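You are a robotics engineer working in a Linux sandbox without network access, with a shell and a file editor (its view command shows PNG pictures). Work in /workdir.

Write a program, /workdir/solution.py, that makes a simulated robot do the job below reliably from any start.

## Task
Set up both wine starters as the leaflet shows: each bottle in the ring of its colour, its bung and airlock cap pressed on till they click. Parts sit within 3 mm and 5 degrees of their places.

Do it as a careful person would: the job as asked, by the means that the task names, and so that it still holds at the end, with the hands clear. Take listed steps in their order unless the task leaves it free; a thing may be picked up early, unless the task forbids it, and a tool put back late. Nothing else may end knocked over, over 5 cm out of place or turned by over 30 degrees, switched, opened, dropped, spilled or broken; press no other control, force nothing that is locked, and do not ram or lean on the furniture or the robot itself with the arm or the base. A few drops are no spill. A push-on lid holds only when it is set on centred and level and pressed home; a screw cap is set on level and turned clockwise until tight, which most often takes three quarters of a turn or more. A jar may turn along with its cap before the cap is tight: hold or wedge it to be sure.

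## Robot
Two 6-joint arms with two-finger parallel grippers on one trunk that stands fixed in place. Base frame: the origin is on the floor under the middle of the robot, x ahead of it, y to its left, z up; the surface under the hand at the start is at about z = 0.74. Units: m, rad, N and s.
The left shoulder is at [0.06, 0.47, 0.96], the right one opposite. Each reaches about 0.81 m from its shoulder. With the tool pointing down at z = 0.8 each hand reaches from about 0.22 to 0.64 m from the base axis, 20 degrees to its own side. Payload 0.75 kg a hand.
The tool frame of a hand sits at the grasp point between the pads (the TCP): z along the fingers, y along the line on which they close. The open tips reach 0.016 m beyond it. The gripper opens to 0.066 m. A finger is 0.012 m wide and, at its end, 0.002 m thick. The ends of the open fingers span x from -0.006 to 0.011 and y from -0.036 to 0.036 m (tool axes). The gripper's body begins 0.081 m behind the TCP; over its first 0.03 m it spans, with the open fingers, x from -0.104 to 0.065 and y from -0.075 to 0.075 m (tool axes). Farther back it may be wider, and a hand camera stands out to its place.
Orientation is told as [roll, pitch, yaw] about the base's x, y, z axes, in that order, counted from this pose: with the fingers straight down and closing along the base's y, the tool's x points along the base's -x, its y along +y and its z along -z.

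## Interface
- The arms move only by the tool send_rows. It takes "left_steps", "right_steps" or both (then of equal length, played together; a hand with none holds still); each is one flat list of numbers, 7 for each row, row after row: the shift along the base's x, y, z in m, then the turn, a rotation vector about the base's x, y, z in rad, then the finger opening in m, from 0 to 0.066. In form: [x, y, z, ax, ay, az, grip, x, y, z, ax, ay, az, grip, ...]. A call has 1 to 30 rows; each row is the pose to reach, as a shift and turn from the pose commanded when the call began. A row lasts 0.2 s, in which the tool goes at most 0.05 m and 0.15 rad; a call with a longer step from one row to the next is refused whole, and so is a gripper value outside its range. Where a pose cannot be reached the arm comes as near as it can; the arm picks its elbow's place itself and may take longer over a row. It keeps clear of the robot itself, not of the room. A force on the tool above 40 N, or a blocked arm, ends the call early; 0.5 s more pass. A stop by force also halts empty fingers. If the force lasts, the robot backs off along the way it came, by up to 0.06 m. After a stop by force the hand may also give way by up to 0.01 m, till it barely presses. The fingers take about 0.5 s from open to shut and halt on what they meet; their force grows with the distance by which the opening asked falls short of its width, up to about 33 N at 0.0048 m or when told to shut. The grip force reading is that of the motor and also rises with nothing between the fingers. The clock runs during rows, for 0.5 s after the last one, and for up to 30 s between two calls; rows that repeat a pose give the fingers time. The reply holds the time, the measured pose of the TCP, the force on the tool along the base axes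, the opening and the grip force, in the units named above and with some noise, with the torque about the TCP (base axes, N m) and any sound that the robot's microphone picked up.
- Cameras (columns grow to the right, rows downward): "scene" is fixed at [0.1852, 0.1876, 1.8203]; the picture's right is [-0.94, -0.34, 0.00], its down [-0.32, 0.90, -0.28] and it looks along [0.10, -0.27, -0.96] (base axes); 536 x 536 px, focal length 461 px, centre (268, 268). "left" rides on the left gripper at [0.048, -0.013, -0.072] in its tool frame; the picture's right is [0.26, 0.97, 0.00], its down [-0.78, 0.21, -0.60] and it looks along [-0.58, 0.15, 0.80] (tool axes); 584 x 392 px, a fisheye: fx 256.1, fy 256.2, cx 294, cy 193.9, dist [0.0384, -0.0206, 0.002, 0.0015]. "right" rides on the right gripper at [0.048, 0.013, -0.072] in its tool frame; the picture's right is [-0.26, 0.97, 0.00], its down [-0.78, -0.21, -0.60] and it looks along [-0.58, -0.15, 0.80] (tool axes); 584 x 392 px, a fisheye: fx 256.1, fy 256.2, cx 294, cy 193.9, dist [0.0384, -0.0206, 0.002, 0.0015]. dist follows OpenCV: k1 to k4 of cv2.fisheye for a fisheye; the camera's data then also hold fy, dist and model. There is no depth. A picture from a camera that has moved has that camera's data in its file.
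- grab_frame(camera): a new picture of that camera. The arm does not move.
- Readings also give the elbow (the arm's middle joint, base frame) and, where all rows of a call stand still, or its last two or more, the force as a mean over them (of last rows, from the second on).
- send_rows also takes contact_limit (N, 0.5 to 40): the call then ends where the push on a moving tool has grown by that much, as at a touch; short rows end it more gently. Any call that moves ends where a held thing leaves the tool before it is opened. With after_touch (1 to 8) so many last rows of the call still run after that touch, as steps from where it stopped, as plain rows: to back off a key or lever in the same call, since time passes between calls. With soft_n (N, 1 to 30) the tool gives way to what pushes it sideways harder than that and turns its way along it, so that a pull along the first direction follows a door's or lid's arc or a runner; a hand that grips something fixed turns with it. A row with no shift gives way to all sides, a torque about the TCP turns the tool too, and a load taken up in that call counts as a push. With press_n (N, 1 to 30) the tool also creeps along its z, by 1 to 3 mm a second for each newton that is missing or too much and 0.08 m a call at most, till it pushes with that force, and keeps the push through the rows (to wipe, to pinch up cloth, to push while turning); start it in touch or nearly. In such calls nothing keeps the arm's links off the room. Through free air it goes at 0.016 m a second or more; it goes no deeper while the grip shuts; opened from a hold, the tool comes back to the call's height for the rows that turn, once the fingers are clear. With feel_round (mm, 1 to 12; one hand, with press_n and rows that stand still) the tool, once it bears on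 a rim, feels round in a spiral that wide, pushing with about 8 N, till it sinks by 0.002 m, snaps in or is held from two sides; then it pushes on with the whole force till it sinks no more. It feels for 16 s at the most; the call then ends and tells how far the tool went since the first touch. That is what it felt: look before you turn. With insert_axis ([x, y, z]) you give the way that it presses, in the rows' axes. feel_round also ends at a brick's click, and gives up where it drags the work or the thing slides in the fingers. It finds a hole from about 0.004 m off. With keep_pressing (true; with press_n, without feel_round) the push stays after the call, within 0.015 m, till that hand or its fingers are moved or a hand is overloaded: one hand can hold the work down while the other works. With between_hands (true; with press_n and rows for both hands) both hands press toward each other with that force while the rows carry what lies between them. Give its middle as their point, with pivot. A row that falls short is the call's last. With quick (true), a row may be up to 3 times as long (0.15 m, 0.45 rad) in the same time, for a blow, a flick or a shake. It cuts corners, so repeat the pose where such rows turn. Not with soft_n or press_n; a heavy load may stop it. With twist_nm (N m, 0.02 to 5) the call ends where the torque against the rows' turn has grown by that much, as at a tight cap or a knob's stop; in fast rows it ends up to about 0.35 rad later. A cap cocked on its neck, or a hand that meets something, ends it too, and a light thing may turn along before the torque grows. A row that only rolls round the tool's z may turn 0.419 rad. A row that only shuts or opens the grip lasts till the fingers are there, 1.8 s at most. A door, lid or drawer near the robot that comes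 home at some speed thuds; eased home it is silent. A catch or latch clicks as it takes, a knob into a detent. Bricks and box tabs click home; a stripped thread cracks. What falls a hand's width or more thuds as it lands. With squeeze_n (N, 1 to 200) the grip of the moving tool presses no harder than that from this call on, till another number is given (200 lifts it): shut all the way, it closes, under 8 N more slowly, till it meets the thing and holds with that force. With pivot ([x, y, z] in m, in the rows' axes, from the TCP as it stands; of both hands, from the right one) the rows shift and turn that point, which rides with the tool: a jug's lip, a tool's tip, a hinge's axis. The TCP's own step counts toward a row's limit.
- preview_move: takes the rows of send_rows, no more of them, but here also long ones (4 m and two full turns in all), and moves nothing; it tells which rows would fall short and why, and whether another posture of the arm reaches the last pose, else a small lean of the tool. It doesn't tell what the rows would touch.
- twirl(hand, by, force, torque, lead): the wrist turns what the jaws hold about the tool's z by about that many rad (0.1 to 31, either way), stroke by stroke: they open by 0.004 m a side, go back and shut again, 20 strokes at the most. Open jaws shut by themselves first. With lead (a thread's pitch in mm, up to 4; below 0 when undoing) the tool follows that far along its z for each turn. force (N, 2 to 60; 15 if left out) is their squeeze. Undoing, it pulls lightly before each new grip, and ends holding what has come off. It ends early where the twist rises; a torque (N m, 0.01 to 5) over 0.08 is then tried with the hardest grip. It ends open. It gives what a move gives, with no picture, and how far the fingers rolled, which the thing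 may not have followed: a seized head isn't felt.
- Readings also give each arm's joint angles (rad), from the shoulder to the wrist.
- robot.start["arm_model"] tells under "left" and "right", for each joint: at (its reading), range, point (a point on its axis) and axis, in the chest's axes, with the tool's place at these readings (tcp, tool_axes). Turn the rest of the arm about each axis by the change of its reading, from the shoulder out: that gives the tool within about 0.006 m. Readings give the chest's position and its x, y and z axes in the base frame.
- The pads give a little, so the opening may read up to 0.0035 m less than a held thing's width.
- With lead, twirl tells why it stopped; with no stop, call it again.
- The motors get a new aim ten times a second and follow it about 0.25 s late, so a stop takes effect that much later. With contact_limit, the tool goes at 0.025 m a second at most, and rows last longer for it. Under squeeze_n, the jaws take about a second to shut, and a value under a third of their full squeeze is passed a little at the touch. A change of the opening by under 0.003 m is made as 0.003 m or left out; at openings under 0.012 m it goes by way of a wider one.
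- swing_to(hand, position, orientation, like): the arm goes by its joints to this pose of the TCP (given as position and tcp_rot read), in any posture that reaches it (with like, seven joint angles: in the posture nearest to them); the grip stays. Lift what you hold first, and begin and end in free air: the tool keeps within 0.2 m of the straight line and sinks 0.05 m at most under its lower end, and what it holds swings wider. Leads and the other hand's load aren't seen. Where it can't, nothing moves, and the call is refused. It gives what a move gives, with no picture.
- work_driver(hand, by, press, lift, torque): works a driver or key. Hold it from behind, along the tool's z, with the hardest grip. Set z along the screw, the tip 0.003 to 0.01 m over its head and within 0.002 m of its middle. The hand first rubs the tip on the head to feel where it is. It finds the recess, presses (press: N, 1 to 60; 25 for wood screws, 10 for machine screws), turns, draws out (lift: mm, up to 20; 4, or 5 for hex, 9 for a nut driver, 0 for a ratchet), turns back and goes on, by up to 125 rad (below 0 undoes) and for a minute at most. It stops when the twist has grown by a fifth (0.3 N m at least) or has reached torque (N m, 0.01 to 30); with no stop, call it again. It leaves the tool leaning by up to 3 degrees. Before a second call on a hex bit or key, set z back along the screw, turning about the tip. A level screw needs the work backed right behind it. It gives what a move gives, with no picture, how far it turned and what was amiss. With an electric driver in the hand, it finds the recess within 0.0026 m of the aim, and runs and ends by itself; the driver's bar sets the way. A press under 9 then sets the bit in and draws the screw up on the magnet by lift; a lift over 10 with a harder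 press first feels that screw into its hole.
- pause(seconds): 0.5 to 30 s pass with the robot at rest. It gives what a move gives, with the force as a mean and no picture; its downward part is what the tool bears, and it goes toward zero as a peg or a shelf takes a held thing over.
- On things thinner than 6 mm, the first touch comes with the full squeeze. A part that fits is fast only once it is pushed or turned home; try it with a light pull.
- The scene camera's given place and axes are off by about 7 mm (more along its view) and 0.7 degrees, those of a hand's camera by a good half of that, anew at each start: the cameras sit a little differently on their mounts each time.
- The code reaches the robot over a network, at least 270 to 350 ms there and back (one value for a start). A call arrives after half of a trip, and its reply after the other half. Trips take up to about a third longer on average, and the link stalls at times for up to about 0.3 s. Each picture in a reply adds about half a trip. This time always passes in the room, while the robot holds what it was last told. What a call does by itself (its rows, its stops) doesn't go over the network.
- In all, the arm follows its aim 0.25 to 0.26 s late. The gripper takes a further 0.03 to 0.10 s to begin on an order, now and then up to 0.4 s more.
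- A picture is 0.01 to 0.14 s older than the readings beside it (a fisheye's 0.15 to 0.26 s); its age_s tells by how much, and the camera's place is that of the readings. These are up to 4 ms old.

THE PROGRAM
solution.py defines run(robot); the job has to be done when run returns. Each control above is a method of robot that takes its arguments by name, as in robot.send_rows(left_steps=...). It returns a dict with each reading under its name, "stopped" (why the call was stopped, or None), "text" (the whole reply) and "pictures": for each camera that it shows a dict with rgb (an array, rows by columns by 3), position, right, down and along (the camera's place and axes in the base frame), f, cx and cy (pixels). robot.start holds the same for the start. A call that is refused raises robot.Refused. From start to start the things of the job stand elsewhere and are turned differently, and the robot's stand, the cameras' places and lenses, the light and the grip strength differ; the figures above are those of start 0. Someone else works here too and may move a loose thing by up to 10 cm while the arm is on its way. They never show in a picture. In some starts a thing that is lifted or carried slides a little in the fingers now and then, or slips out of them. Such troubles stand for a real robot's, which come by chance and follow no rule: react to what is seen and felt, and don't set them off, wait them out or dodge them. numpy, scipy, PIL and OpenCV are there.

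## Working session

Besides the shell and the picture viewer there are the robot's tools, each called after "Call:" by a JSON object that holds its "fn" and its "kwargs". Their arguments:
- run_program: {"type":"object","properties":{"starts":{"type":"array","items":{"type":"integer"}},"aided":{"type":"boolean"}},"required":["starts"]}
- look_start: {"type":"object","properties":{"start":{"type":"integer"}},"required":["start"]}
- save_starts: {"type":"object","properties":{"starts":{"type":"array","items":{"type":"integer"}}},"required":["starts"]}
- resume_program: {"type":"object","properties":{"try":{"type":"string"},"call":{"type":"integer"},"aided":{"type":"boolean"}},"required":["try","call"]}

Start 0 reads:
time_s: 0.0
left_position: [0.3513, -0.0023, 0.9495]
left_tcp_rot: [0.021, 0.014, -0.006]
left_force: [-1.6, 2.6, -1.5]
left_torque: [-0.08, -0.01, -0.03]
left_finger_gap: 0.0659
left_gripper_force: 0.1
left_joint angles: [1.018, 0.831, 0.0, 0.637, 0.002, 1.698, 1.012]
left_elbow: [0.197, 0.247, 1.1181]
right_position: [0.4126, -0.408, 1.0119]
right_tcp_rot: [-0.002, 0.019, 0.003]
right_force: [-0.1, 0.2, 0.2]
right_torque: [0.02, -0.04, 0.01]
right_finger_gap: 0.0659
right_gripper_force: 0.0
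right_joint angles: [0.173, 0.021, 0.0, 1.709, 0.002, 1.433, 0.169]
right_elbow: [0.1249, -0.4589, 1.2591]
chest position: [0.0, 0.0, 0.9599]
chest axes: [[1.0, 0.0, 0.0], [0.0, 1.0, 0.0], [0.0, 0.0, 1.0]]
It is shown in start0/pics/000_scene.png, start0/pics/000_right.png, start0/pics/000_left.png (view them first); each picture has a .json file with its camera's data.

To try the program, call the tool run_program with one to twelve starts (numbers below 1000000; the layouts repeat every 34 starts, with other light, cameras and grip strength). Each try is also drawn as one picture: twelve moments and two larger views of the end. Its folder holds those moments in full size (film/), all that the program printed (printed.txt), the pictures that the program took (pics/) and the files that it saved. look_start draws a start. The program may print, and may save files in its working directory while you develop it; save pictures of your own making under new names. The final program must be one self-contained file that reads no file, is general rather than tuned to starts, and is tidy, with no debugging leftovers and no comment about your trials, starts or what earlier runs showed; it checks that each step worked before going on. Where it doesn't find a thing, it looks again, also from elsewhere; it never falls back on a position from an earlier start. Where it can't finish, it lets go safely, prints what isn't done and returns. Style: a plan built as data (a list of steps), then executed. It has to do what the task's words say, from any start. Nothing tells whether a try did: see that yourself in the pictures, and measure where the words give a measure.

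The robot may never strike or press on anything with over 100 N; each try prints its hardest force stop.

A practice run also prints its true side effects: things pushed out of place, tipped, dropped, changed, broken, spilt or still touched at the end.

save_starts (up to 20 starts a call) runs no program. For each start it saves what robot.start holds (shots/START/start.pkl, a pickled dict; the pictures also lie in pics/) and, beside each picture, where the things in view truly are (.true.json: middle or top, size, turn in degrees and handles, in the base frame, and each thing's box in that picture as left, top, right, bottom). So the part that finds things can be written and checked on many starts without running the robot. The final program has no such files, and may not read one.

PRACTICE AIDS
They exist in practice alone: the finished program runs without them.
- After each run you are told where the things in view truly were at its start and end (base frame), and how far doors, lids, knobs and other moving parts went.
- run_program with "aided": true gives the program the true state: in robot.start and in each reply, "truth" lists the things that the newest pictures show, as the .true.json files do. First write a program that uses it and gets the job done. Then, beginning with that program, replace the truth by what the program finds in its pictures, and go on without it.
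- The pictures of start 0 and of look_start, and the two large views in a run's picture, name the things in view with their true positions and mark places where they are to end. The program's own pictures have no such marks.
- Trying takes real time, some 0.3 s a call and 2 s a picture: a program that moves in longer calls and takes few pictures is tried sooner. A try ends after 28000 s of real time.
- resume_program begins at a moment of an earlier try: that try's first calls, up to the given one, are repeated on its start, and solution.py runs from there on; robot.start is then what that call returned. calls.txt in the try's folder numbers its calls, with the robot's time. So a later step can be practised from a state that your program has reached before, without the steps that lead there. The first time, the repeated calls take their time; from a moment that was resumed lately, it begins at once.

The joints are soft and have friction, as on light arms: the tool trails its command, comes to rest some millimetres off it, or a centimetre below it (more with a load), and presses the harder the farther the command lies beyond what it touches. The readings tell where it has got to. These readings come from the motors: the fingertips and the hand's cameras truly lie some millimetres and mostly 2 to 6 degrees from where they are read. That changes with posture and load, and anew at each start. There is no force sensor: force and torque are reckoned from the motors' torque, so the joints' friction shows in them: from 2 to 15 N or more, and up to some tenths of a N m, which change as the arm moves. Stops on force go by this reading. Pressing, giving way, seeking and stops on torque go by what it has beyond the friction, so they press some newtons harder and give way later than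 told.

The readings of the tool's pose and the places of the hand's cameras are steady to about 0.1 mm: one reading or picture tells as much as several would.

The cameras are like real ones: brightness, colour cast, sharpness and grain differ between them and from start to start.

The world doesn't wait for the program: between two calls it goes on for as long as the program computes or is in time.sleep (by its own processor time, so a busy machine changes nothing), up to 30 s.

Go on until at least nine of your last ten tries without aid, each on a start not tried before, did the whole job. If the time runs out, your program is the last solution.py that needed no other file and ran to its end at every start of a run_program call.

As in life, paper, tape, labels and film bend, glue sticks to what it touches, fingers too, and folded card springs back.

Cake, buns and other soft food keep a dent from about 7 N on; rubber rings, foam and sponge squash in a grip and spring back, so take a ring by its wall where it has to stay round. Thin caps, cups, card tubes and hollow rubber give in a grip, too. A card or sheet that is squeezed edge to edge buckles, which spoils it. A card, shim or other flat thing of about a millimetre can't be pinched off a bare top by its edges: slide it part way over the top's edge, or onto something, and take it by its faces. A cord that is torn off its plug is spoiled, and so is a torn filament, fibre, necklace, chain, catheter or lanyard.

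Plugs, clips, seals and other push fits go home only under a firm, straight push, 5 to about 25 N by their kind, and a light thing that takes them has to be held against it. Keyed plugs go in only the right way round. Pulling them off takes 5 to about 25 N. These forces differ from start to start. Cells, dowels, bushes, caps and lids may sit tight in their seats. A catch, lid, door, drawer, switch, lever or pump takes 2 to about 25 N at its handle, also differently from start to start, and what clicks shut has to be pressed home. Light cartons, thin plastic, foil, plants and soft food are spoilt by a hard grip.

```bash
cd /workdir; ls -laR . | head -50; cat start0/pics/*.json; nproc; free -g; python3 -c "import cv2, numpy, scipy; print(cv2.__version__, numpy.__version__, scipy.__version__)"; pip list 2>/dev/null
```

```text
.:
total 16
drwxr-xr-x  4 agent agent 4096 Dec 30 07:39 .
drwxr-xr-x 22 root  root  4096 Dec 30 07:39 ..
drwxr-xr-x  2 agent agent 4096 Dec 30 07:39 pics
drwxr-xr-x  3 agent agent 4096 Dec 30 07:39 start0

./pics:
total 8
drwxr-xr-x 2 agent agent 4096 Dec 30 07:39 .
drwxr-xr-x 4 agent agent 4096 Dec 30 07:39 ..

./start0:
total 12
drwxr-xr-x 3 agent agent 4096 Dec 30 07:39 .
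drwxr-xr-x 4 agent agent 4096 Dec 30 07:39 ..
drwxr-xr-x 2 agent agent 4096 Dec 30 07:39 pics

./start0/pics:
total 1096
drwxr-xr-x 2 agent agent   4096 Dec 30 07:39 .
drwxr-xr-x 3 agent agent   4096 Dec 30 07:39 ..
-rw-r--r-- 1 agent agent    274 Jan  1  1970 000_left.json
-rw-r--r-- 1 agent agent 364545 Jan  1  1970 000_left.png
-rw-r--r-- 1 agent agent    275 Jan  1  1970 000_right.json
-rw-r--r-- 1 agent agent 318826 Jan  1  1970 000_right.png
-rw-r--r-- 1 agent agent    198 Jan  1  1970 000_scene.json
-rw-r--r-- 1 agent agent 413650 Jan  1  1970 000_scene.png
{"position": [0.3036, -0.0161, 1.0225], "right": [-0.2494, 0.9681, 0.0245], "down": [0.7858, 0.1875, 0.5893], "along": [0.5659, 0.1663, -0.8075], "f": 256.1, "cx": 294.0, "cy": 193.9, "fy": 256.2, "dist": [0.0384, -0.0206, 0.002, 0.0015], "model": "fisheye", "age_s": 0.194}{"position": [0.3653, -0.3961, 1.0857], "right": [0.2541, 0.9671, -0.0067], "down": [0.7879, -0.203, 0.5814], "along": [0.5609, -0.1531, -0.8136], "f": 256.1, "cx": 294.0, "cy": 193.9, "fy": 256.2, "dist": [0.0384, -0.0206, 0.002, 0.0015], "model": "fisheye", "age_s": 0.187}{"position": [0.1852, 0.1876, 1.8203], "right": [-0.9419, -0.3359, 0.0], "down": [-0.3222, 0.9034, -0.283], "along": [0.0951, -0.2666, -0.9591], "f": 460.9, "cx": 268.0, "cy": 268.0, "age_s": 0.026}2
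               total        used        free      shared  buff/cache   available
Mem:               3           0           3           0           0           3
Swap:              0           0           0
4.12.0 2.3.5 1.16.1
```

View /workdir/start0/pics/000_scene.png

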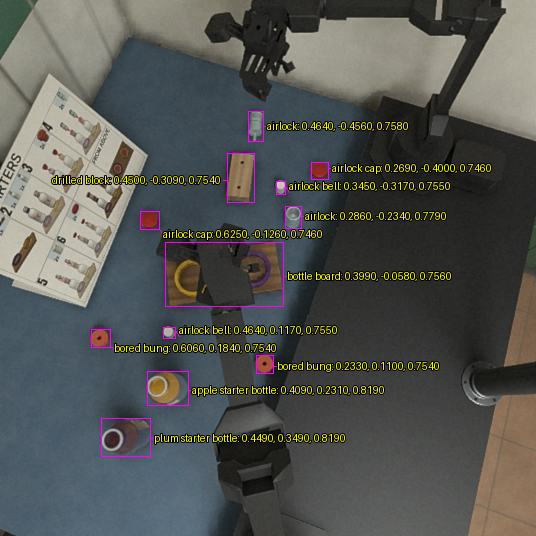

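View /workdir/start0/pics/000_right.png

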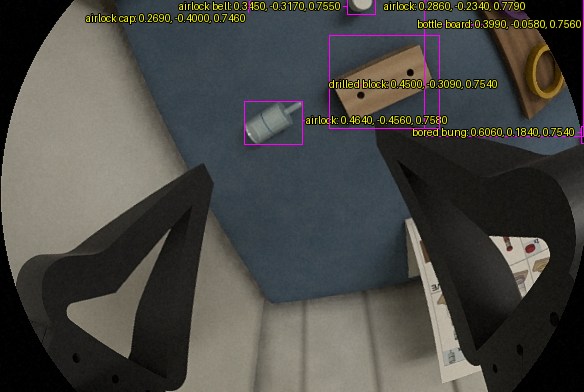

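View /workdir/start0/pics/000_left.png

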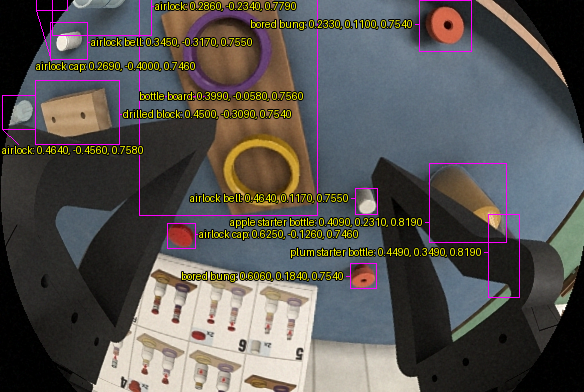

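Call:
{"fn": "save_starts", "kwargs": {"starts": [0,1,2,3,4,5,6,7,8,9,10,11,12,13,14,15,16,17,18,19]}}

```text
shots/0: start.pkl, pics/000_scene.true.json, pics/000_right.true.json, pics/000_left.true.json
shots/1: start.pkl, pics/000_scene.true.json, pics/000_right.true.json, pics/000_left.true.json
shots/2: start.pkl, pics/000_scene.true.json, pics/000_right.true.json, pics/000_left.true.json
shots/3: start.pkl, pics/000_scene.true.json, pics/000_right.true.json, pics/000_left.true.json
shots/4: start.pkl, pics/000_scene.true.json, pics/000_right.true.json, pics/000_left.true.json
shots/5: start.pkl, pics/000_scene.true.json, pics/000_right.true.json, pics/000_left.true.json
shots/6: start.pkl, pics/000_scene.true.json, pics/000_right.true.json, pics/000_left.true.json
shots/7: start.pkl, pics/000_scene.true.json, pics/000_right.true.json, pics/000_left.true.json
shots/8: start.pkl, pics/000_scene.true.json, pics/000_right.true.json, pics/000_left.true.json
shots/9: start.pkl, pics/000_scene.true.json, pics/000_right.true.json, pics/000_left.true.json
shots/10: start.pkl, pics/000_scene.true.json, pics/000_right.true.json, pics/000_left.true.json
shots/11: start.pkl, pics/000_scene.true.json, pics/000_right.true.json, pics/000_left.true.json
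shots/12: start.pkl, pics/000_scene.true.json, pics/000_right.true.json, pics/000_left.true.json
shots/13: start.pkl, pics/000_scene.true.json, pics/000_right.true.json, pics/000_left.true.json
shots/14: start.pkl, pics/000_scene.true.json, pics/000_right.true.json, pics/000_left.true.json
shots/15: start.pkl, pics/000_scene.true.json, pics/000_right.true.json, pics/000_left.true.json
shots/16: start.pkl, pics/000_scene.true.json, pics/000_right.true.json, pics/000_left.true.json
shots/17: start.pkl, pics/000_scene.true.json, pics/000_right.true.json, pics/000_left.true.json
shots/18: start.pkl, pics/000_scene.true.json, pics/000_right.true.json, pics/000_left.true.json
shots/19: start.pkl, pics/000_scene.true.json, pics/000_right.true.json, pics/000_left.true.json
```

Call:
{"fn": "look_start", "kwargs": {"start": 1}}

```text
time_s: 0.0
left_position: [0.2847, 0.0502, 1.0545]
left_tcp_rot: [0.021, 0.01, -0.006]
left_force: [0.1, -0.1, -0.6]
left_torque: [0.01, 0.05, 0.01]
left_finger_gap: 0.0659
left_gripper_force: 0.1
left_joint angles: [1.079, 0.454, 0.0, 0.946, 0.0, 1.766, 1.073]
left_elbow: [0.1467, 0.3068, 1.203]
right_position: [0.3465, -0.2337, 1.0616]
right_tcp_rot: [-0.012, 0.016, 0.002]
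right_force: [0.0, 1.1, -0.4]
right_torque: [0.01, 0.01, 0.03]
right_finger_gap: 0.0659
right_gripper_force: 0.0
right_joint angles: [0.689, 0.054, 0.0, 1.501, 0.0, 1.607, 0.688]
right_elbow: [0.1179, -0.422, 1.2562]
chest position: [0.0001, -0.0001, 0.9598]
chest axes: [[1.0, -0.0002, 0.0], [0.0002, 1.0, 0.0], [0.0, 0.0, 1.0]]
pictures: runs/002_start1/pics/000_scene.png, runs/002_start1/pics/000_right.png, runs/002_start1/pics/000_left.png
```

Call:
{"fn": "save_starts", "kwargs": {"starts": [20,21,22,23,24,25,26,27,28,29,30,31,32,33]}}

```text
shots/20: start.pkl, pics/000_scene.true.json, pics/000_right.true.json, pics/000_left.true.json
shots/21: start.pkl, pics/000_scene.true.json, pics/000_right.true.json, pics/000_left.true.json
shots/22: start.pkl, pics/000_scene.true.json, pics/000_right.true.json, pics/000_left.true.json
shots/23: start.pkl, pics/000_scene.true.json, pics/000_right.true.json, pics/000_left.true.json
shots/24: start.pkl, pics/000_scene.true.json, pics/000_right.true.json, pics/000_left.true.json
shots/25: start.pkl, pics/000_scene.true.json, pics/000_right.true.json, pics/000_left.true.json
shots/26: start.pkl, pics/000_scene.true.json, pics/000_right.true.json, pics/000_left.true.json
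shots/27: start.pkl, pics/000_scene.true.json, pics/000_right.true.json, pics/000_left.true.json
shots/28: start.pkl, pics/000_scene.true.json, pics/000_right.true.json, pics/000_left.true.json
shots/29: start.pkl, pics/000_scene.true.json, pics/000_right.true.json, pics/000_left.true.json
shots/30: start.pkl, pics/000_scene.true.json, pics/000_right.true.json, pics/000_left.true.json
shots/31: start.pkl, pics/000_scene.true.json, pics/000_right.true.json, pics/000_left.true.json
shots/32: start.pkl, pics/000_scene.true.json, pics/000_right.true.json, pics/000_left.true.json
shots/33: start.pkl, pics/000_scene.true.json, pics/000_right.true.json, pics/000_left.true.json
```

```bash
cd /workdir; ls -R shots/0 pics runs | head -60; cat shots/0/pics/000_scene.true.json; echo; python3 -c "
import pickle
s=pickle.load(open('shots/0/start.pkl','rb'))
for k,v in s.items():
    if k=='pictures':
        for c,p in v.items():
            print(c,{a:(b if a!='rgb' else b.shape) for a,b in p.items()})
    else: print(k,repr(v))
"
```

```text
pics:

runs:
002_start1

runs/002_start1:
pics

runs/002_start1/pics:
000_left.json
000_left.png
000_right.json
000_right.png
000_scene.json
000_scene.png

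shots/0:
pics
start.pkl

shots/0/pics:
000_left.json
000_left.png
000_left.true.json
000_right.json
000_right.png
000_right.true.json
000_scene.json
000_scene.png
000_scene.true.json
{"time_s": 0.0, "things": [{"name": "bottle board", "centre": [0.399, -0.058, 0.756], "size": [0.27, 0.12, 0.032], "yaw": 28.0, "tilt": 0, "foot_top_z": [0.74, 0.772], "box": [165, 242, 283, 306]}, {"name": "plum starter bottle", "centre": [0.449, 0.349, 0.819], "size": [0.068, 0.068, 0.158], "yaw": 39.0, "tilt": 0, "foot_top_z": [0.74, 0.898], "box": [101, 418, 150, 456]}, {"name": "airlock", "centre": [0.286, -0.234, 0.779], "size": [0.035, 0.035, 0.078], "yaw": -111.0, "tilt": 0, "foot_top_z": [0.74, 0.818], "box": [285, 206, 301, 228]}, {"name": "airlock bell", "centre": [0.464, 0.117, 0.755], "size": [0.022, 0.022, 0.03], "yaw": 177.0, "tilt": 0, "foot_top_z": [0.74, 0.77], "box": [163, 327, 175, 338]}, {"name": "apple starter bottle", "centre": [0.409, 0.231, 0.819], "size": [0.068, 0.068, 0.158], "yaw": -175.0, "tilt": 0, "foot_top_z": [0.74, 0.898], "box": [147, 371, 188, 405]}, {"name": "airlock", "centre": [0.464, -0.456, 0.758], "size": [0.035, 0.035, 0.078], "yaw": 16.0, "tilt": 90, "foot_top_z": [0.733, 0.782], "box": [248, 111, 263, 141]}, {"name": "airlock bell", "centre": [0.345, -0.317, 0.755], "size": [0.022, 0.022, 0.03], "yaw": -178.0, "tilt": 0, "foot_top_z": [0.74, 0.77], "box": [276, 181, 285, 194]}, {"name": "bored bung", "centre": [0.233, 0.11, 0.754], "size": [0.039, 0.037, 0.029], "yaw": 120.0, "tilt": 0, "foot_top_z": [0.74, 0.769], "box": [256, 355, 273, 373]}, {"name": "airlock cap", "centre": [0.269, -0.4, 0.746], "size": [0.043, 0.043, 0.012], "yaw": -110.0, "tilt": 0, "foot_top_z": [0.74, 0.752], "box": [311, 162, 328, 179]}, {"name": "bored bung", "centre":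 [0.606, 0.184, 0.754], "size": [0.039, 0.037, 0.029], "yaw": 100.0, "tilt": 0, "foot_top_z": [0.74, 0.769], "box": [91, 329, 110, 347]}, {"name": "airlock cap", "centre": [0.625, -0.126, 0.746], "size": [0.043, 0.043, 0.012], "yaw": 101.0, "tilt": 0, "foot_top_z": [0.74, 0.752], "box": [140, 211, 159, 229]}, {"name": "drilled block", "centre": [0.45, -0.309, 0.754], "size": [0.12, 0.056, 0.028], "yaw": -76.0, "tilt": 0, "foot_top_z": [0.74, 0.768], "box": [227, 153, 254, 202]}]}
stopped None
text 'time_s: 0.0\nleft_position: [0.3513, -0.0023, 0.9495]\nleft_tcp_rot: [0.021, 0.014, -0.006]\nleft_force: [-1.6, 2.6, -1.5]\nleft_torque: [-0.08, -0.01, -0.03]\nleft_finger_gap: 0.0659\nleft_gripper_force: 0.1\nleft_joint angles: [1.018, 0.831, 0.0, 0.637, 0.002, 1.698, 1.012]\nleft_elbow: [0.197, 0.247, 1.1181]\nright_position: [0.4126, -0.408, 1.0119]\nright_tcp_rot: [-0.002, 0.019, 0.003]\nright_force: [-0.1, 0.2, 0.2]\nright_torque: [0.02, -0.04, 0.01]\nright_finger_gap: 0.0659\nright_gripper_force: 0.0\nright_joint angles: [0.173, 0.021, 0.0, 1.709, 0.002, 1.433, 0.169]\nright_elbow: [0.1249, -0.4589, 1.2591]\nchest position: [0.0, 0.0, 0.9599]\nchest axes: [[1.0, 0.0, 0.0], [0.0, 1.0, 0.0], [0.0, 0.0, 1.0]]'
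time_s 0.0
left_position [0.3513, -0.0023, 0.9495]
left_tcp_rot [0.021, 0.014, -0.006]
left_force [-1.6, 2.6, -1.5]
left_torque [-0.08, -0.01, -0.03]
left_finger_gap 0.0659
left_gripper_force 0.1
left_joint angles [1.018, 0.831, 0.0, 0.637, 0.002, 1.698, 1.012]
left_elbow [0.197, 0.247, 1.1181]
right_position [0.4126, -0.408, 1.0119]
right_tcp_rot [-0.002, 0.019, 0.003]
right_force [-0.1, 0.2, 0.2]
right_torque [0.02, -0.04, 0.01]
right_finger_gap 0.0659
right_gripper_force 0.0
right_joint angles [0.173, 0.021, 0.0, 1.709, 0.002, 1.433, 0.169]
right_elbow [0.1249, -0.4589, 1.2591]
chest position [0.0, 0.0, 0.9599]
chest axes [[1.0, 0.0, 0.0], [0.0, 1.0, 0.0], [0.0, 0.0, 1.0]]
scene {'position': array([0.1852, 0.1876, 1.8203]), 'right': array([-0.9419, -0.3359,  0.    ]), 'down': array([-0.3222,  0.9034, -0.283 ]), 'along': array([ 0.0951, -0.2666, -0.9591]), 'f': 460.9, 'cx': 268.0, 'cy': 268.0, 'age_s': 0.026, 'rgb': (536, 536, 3)}
right {'position': array([ 0.3653, -0.3961,  1.0857]), 'right': array([ 0.2541,  0.9671, -0.0067]), 'down': array([ 0.7879, -0.203 ,  0.5814]), 'along': array([ 0.5609, -0.1531, -0.8136]), 'f': 256.1, 'cx': 294.0, 'cy': 193.9, 'fy': 256.2, 'dist': array([ 0.0384, -0.0206,  0.002 ,  0.0015]), 'model': 'fisheye', 'age_s': 0.187, 'rgb': (392, 584, 3)}
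left {'position': array([ 0.3036, -0.0161,  1.0225]), 'right': array([-0.2494,  0.9681,  0.0245]), 'down': array([0.7858, 0.1875, 0.5893]), 'along': array([ 0.5659,  0.1663, -0.8075]), 'f': 256.1, 'cx': 294.0, 'cy': 193.9, 'fy': 256.2, 'dist': array([ 0.0384, -0.0206,  0.002 ,  0.0015]), 'model': 'fisheye', 'age_s': 0.194, 'rgb': (392, 584, 3)}
arm_model {'left': {'at': [1.01753, 0.83043, 0.0, 0.63757, 0.00192, 1.69908, 1.01159], 'range': [[-3.05433, 3.05433], [-1.81514, 1.22173], [0.0, 0.0], [0.03491, 3.10669], [-3.05433, 3.05433], [-1.8326, 2.19911], [-3.05433, 3.05433]], 'point': [[0.06, 0.47, -0.0481], [0.06, 0.47, 0.0], [0.06, 0.47, 0.0], [0.1975, 0.2474, 0.1584], [0.3021, 0.0782, 0.1789], [0.3543, -0.0065, 0.1892], [0.3528, -0.0043, 0.0845]], 'axis': [[0.0, 0.0, -1.0], [0.8508, 0.5255, 0.0], [0.0, 0.0, 0.0], [0.8508, 0.5255, 0.0], [-0.5228, 0.8463, -0.1026], [0.8509, 0.5254, -0.0019], [0.0149, -0.0207, 0.9997]], 'slides': [False, False, False, False, False, False, False], 'tcp': [0.3514, -0.0023, -0.0105], 'tool_axes': [[-0.9999, 0.0052, 0.0143], [0.0055, 0.9998, 0.0206], [-0.0142, 0.0207, -0.9997]]}, 'right': {'at': [0.17349, 0.02059, 0.0, 1.70798, 0.00087, 1.43344, 0.16965], 'range': [[-3.05433, 3.05433], [-1.81514, 1.22173], [0.0, 0.0], [0.03491, 3.10669], [-3.05433, 3.05433], [-1.8326, 2.19911], [-3.05433, 3.05433]], 'point': [[0.06, -0.47, -0.048], [0.06, -0.47, 0.0], [0.06, -0.47, 0.0], [0.1247, -0.4587, 0.2987], [0.3193, -0.4246, 0.2673], [0.4165, -0.4075, 0.2516], [0.4144, -0.4078, 0.1469]], 'axis': [[0.0, 0.0, 1.0], [-0.1726, 0.985, 0.0], [0.0, 0.0, 0.0], [-0.1726, 0.985, 0.0], [0.9728, 0.1704, -0.157], [-0.1724, 0.985, 0.0009], [-0.0202, -0.0026, -0.9998]], 'slides': [False, False, False, False, False, False, False], 'tcp': [0.4126, -0.408, 0.0519], 'tool_axes':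 [[-0.9998, -0.0029, 0.0194], [-0.0029, 1.0, -0.0025], [-0.0194, -0.0026, -0.9998]]}}
```

View /workdir/runs/002_start1/pics/000_scene.png

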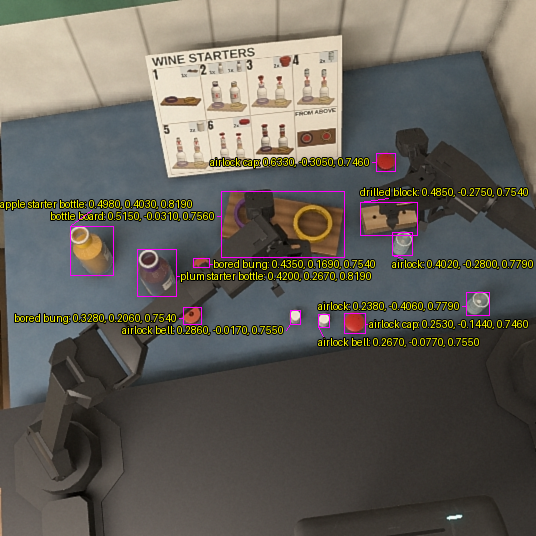

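```bash
cd /workdir; mkdir -p v; python3 -c "
import cv2, numpy as np
im=cv2.imread('shots/1/pics/000_scene.png')
c=im[25:190,135:355]
cv2.imwrite('v/leaf1.png',cv2.resize(c,None,fx=6,fy=6,interpolation=cv2.INTER_CUBIC))
for k in range(0,34,9):
    ims=[cv2.imread(f'shots/{i}/pics/000_scene.png') for i in range(k,min(k+9,34))]
    ims=[cv2.resize(i,(536,536)) for i in ims]
    while len(ims)<9: ims.append(np.zeros_like(ims[0]))
    cv2.imwrite(f'v/sheet{k}.png',np.vstack([np.hstack(ims[j*3:j*3+3]) for j in range(3)]))
"
python3 - <<'E'
import json,pickle
import numpy as np
np.set_printoptions(precision=3,suppress=True,linewidth=200)
for i in range(34):
    s=pickle.load(open(f'/workdir/shots/{i}/start.pkl','rb'))
    p=s['pictures']['scene']
    print(i,p['position'],p['along'],p['right'],p['f'],p['rgb'].shape,s['pictures']['left']['rgb'].shape,s['pictures']['left']['f'],s['left_position'],s['right_position'],s['chest position'])
E
```

```text
0 [0.185 0.188 1.82 ] [ 0.095 -0.267 -0.959] [-0.942 -0.336  0.   ] 460.9 (536, 536, 3) (392, 584, 3) 256.1 [0.3513, -0.0023, 0.9495] [0.4126, -0.408, 1.0119] [0.0, 0.0, 0.9599]
1 [-0.093  0.1    2.138] [ 0.341 -0.061 -0.938] [-0.176 -0.984  0.   ] 652.9 (536, 536, 3) (392, 584, 3) 256.1 [0.2847, 0.0502, 1.0545] [0.3465, -0.2337, 1.0616] [0.0001, -0.0001, 0.9598]
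2 [-0.131  0.108  2.09 ] [ 0.402 -0.103 -0.91 ] [-0.247 -0.969  0.   ] 652.5 (536, 536, 3) (392, 584, 3) 256.1 [0.2888, 0.0034, 1.046] [0.3358, -0.2489, 1.0332] [-0.0001, 0.0001, 0.9601]
3 [0.183 0.777 1.653] [ 0.213 -0.699 -0.683] [-0.957 -0.292  0.   ] 645.2 (536, 536, 3) (392, 584, 3) 256.1 [0.3679, 0.6599, 0.9864] [0.3533, -0.2224, 1.0401] [-0.0, -0.0002, 0.96]
4 [0.265 0.182 1.785] [ 0.159 -0.193 -0.968] [-0.772 -0.635  0.   ] 557.2 (536, 536, 3) (392, 584, 3) 256.1 [0.2721, 0.1004, 1.0601] [0.3017, -0.1849, 1.0795] [-0.0001, 0.0, 0.96]
5 [0.094 0.339 2.017] [ 0.215 -0.3   -0.929] [-0.813 -0.582  0.   ] 736.3 (536, 536, 3) (392, 584, 3) 256.1 [0.3369, 0.1051, 0.972] [0.3668, -0.1985, 1.0028] [-0.0001, 0.0, 0.9599]
6 [0.22  0.043 1.866] [ 0.192 -0.038 -0.981] [-0.193 -0.981  0.   ] 497.4 (536, 536, 3) (392, 584, 3) 256.1 [0.3476, 0.0565, 0.9715] [0.3314, -0.2545, 1.0428] [-0.0001, 0.0, 0.9601]
7 [-0.123 -0.001  1.498] [ 0.661 -0.009 -0.75 ] [-0.014 -1.     0.   ] 271.9 (536, 536, 3) (392, 584, 3) 256.1 [0.3378, 0.1042, 1.0016] [0.3588, -0.2143, 1.0267] [0.0001, 0.0, 0.9602]
8 [0.149 0.06  1.868] [ 0.238 -0.073 -0.969] [-0.295 -0.955  0.   ] 469.7 (536, 536, 3) (392, 584, 3) 256.1 [0.2881, 0.0089, 1.0384] [0.3122, -0.3214, 0.9936] [0.0001, -0.0001, 0.9601]
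9 [0.089 0.119 2.156] [ 0.171 -0.159 -0.972] [-0.681 -0.733  0.   ] 625.9 (536, 536, 3) (392, 584, 3) 256.1 [0.3457, 0.071, 1.0037] [0.3887, -0.3065, 1.0013] [-0.0001, 0.0001, 0.96]
10 [ 0.039 -0.318  2.126] [ 0.236  0.223 -0.946] [ 0.686 -0.728  0.   ] 736.3 (536, 536, 3) (392, 584, 3) 256.1 [0.3415, 0.0889, 0.9854] [0.2991, -0.1887, 1.0786] [0.0, 0.0, 0.96]
11 [-0.078 -0.23   2.089] [ 0.34   0.111 -0.934] [ 0.31  -0.951  0.   ] 736.3 (536, 536, 3) (392, 584, 3) 256.1 [0.3522, 0.0074, 0.9503] [0.3896, -0.3963, 0.9891] [0.0, 0.0, 0.9601]
12 [0.044 0.035 1.904] [ 0.349 -0.023 -0.937] [-0.065 -0.998  0.   ] 556.6 (536, 536, 3) (392, 584, 3) 256.1 [0.3545, 0.6817, 1.0431] [0.3633, -0.2053, 1.0512] [0.0001, 0.0001, 0.9601]
13 [-0.056  0.108  2.042] [ 0.369 -0.098 -0.924] [-0.256 -0.967  0.   ] 736.3 (536, 536, 3) (392, 584, 3) 256.1 [0.33, 0.1251, 1.0001] [0.3642, -0.2041, 1.0144] [-0.0, -0.0001, 0.9598]
14 [ 0.27  -0.054  1.778] [ 0.156 -0.005 -0.988] [-0.035 -0.999  0.   ] 596.1 (536, 536, 3) (392, 584, 3) 256.1 [0.2748, 0.0912, 1.0698] [0.4725, -0.3321, 0.9872] [0.0, -0.0001, 0.96]
15 [0.003 0.006 1.866] [ 0.432 -0.053 -0.9  ] [-0.123 -0.992  0.   ] 490.7 (536, 536, 3) (392, 584, 3) 256.1 [0.3523, 0.0063, 0.9499] [0.3392, -0.3262, 1.053] [-0.0003, 0.0001, 0.9599]
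16 [ 0.289 -0.133  1.777] [ 0.05   0.05  -0.998] [ 0.703 -0.711  0.   ] 450.8 (536, 536, 3) (392, 584, 3) 256.1 [0.348, 0.0598, 1.0321] [0.4083, -0.2949, 1.0335] [-0.0001, -0.0001, 0.9599]
17 [ 0.21  -0.052  1.843] [ 0.108  0.012 -0.994] [ 0.11  -0.994  0.   ] 494.4 (536, 536, 3) (392, 584, 3) 256.1 [0.3485, 0.0557, 1.0044] [0.3743, -0.3473, 1.0319] [-0.0003, -0.0, 0.9602]
18 [ 0.135 -0.149  1.818] [ 0.24   0.092 -0.966] [ 0.36  -0.933  0.   ] 478.5 (536, 536, 3) (392, 584, 3) 256.1 [0.3504, 0.0442, 1.0143] [0.4604, -0.3344, 0.9932] [0.0001, 0.0002, 0.96]
19 [0.193 0.015 1.752] [ 0.151 -0.009 -0.988] [-0.059 -0.998  0.   ] 507.0 (536, 536, 3) (392, 584, 3) 256.1 [0.3373, 0.1032, 0.9708] [0.3589, -0.2139, 1.0446] [0.0, 0.0, 0.96]
20 [-0.041 -0.074  2.061] [ 0.394 -0.007 -0.919] [-0.018 -1.     0.   ] 734.2 (536, 536, 3) (392, 584, 3) 256.1 [0.3484, 0.0582, 1.0317] [0.4483, -0.3382, 1.0156] [0.0001, -0.0, 0.9599]
21 [ 0.284 -0.105  1.866] [ 0.114  0.001 -0.994] [ 0.009 -1.     0.   ] 536.6 (536, 536, 3) (392, 584, 3) 256.1 [0.2876, -0.0181, 0.9503] [0.3184, -0.4177, 1.041] [-0.0001, -0.0001, 0.9601]
22 [ 0.191 -0.029  1.823] [ 0.087  0.021 -0.996] [ 0.231 -0.973  0.   ] 437.1 (536, 536, 3) (392, 584, 3) 256.1 [0.3421, 0.0874, 1.0403] [0.4578, -0.3779, 1.0277] [0.0001, 0.0003, 0.9601]
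23 [0.221 0.121 1.781] [ 0.264 -0.246 -0.933] [-0.683 -0.731  0.   ] 518.2 (536, 536, 3) (392, 584, 3) 256.1 [0.3475, 0.0596, 1.0275] [0.3365, -0.2481, 1.0732] [0.0002, 0.0, 0.96]
24 [-0.018  0.06   2.127] [ 0.281 -0.006 -0.96 ] [-0.021 -1.     0.   ] 667.2 (536, 536, 3) (392, 584, 3) 256.1 [0.3358, 0.1084, 0.9872] [0.3772, -0.178, 1.0022] [-0.0001, 0.0001, 0.9601]
25 [0.141 0.084 1.84 ] [ 0.261  0.02  -0.965] [ 0.076 -0.997  0.   ] 513.2 (536, 536, 3) (392, 584, 3) 256.1 [0.3846, 0.161, 0.9797] [0.3168, -0.1571, 1.0582] [-0.0, -0.0002, 0.9602]
26 [-0.019 -0.029  1.752] [ 0.38  -0.044 -0.924] [-0.115 -0.993  0.   ] 529.6 (536, 536, 3) (392, 584, 3) 256.1 [0.2847, 0.0523, 1.0697] [0.4628, -0.378, 1.0197] [-0.0001, -0.0001, 0.9599]
27 [-0.037 -0.109  2.129] [ 0.291  0.018 -0.957] [ 0.064 -0.998  0.   ] 706.4 (536, 536, 3) (392, 584, 3) 256.1 [0.289, 0.0029, 1.0423] [0.4142, -0.4357, 1.0456] [-0.0, 0.0001, 0.9599]
28 [-0.048 -0.231  2.103] [ 0.329  0.119 -0.937] [ 0.34  -0.941  0.   ] 690.1 (536, 536, 3) (392, 584, 3) 256.1 [0.3424, 0.0858, 1.0333] [0.378, -0.2691, 1.0076] [-0.0, -0.0001, 0.9602]
29 [ 0.168 -0.135  1.782] [ 0.207  0.07  -0.976] [ 0.323 -0.947  0.   ] 547.5 (536, 536, 3) (392, 584, 3) 256.1 [0.3524, 0.0205, 1.0241] [0.3599, -0.3385, 1.0722] [-0.0001, 0.0, 0.9602]
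30 [-0.189 -0.118  2.06 ] [ 0.369  0.044 -0.928] [ 0.118 -0.993  0.   ] 732.9 (536, 536, 3) (392, 584, 3) 256.1 [0.2883, 0.015, 1.0377] [0.4021, -0.3871, 1.0404] [-0.0001, -0.0002, 0.9602]
31 [-0.122  0.181  2.114] [ 0.325 -0.193 -0.926] [-0.511 -0.859  0.   ] 736.3 (536, 536, 3) (392, 584, 3) 256.1 [0.3472, 0.0623, 0.9721] [0.3361, -0.2957, 1.0126] [-0.0001, -0.0001, 0.9599]
32 [-0.015 -0.109  1.758] [ 0.352  0.025 -0.935] [ 0.071 -0.998  0.   ] 576.1 (536, 536, 3) (392, 584, 3) 256.1 [0.3404, 0.0931, 0.9894] [0.4562, -0.3742, 1.0124] [-0.0, 0.0, 0.9601]
33 [ 0.135 -0.054  1.801] [ 0.2    0.025 -0.98 ] [ 0.122 -0.993  0.   ] 487.1 (536, 536, 3) (392, 584, 3) 256.1 [0.2865, 0.0365, 1.0399] [0.3703, -0.2701, 1.0405] [0.0, -0.0002, 0.9599]
```

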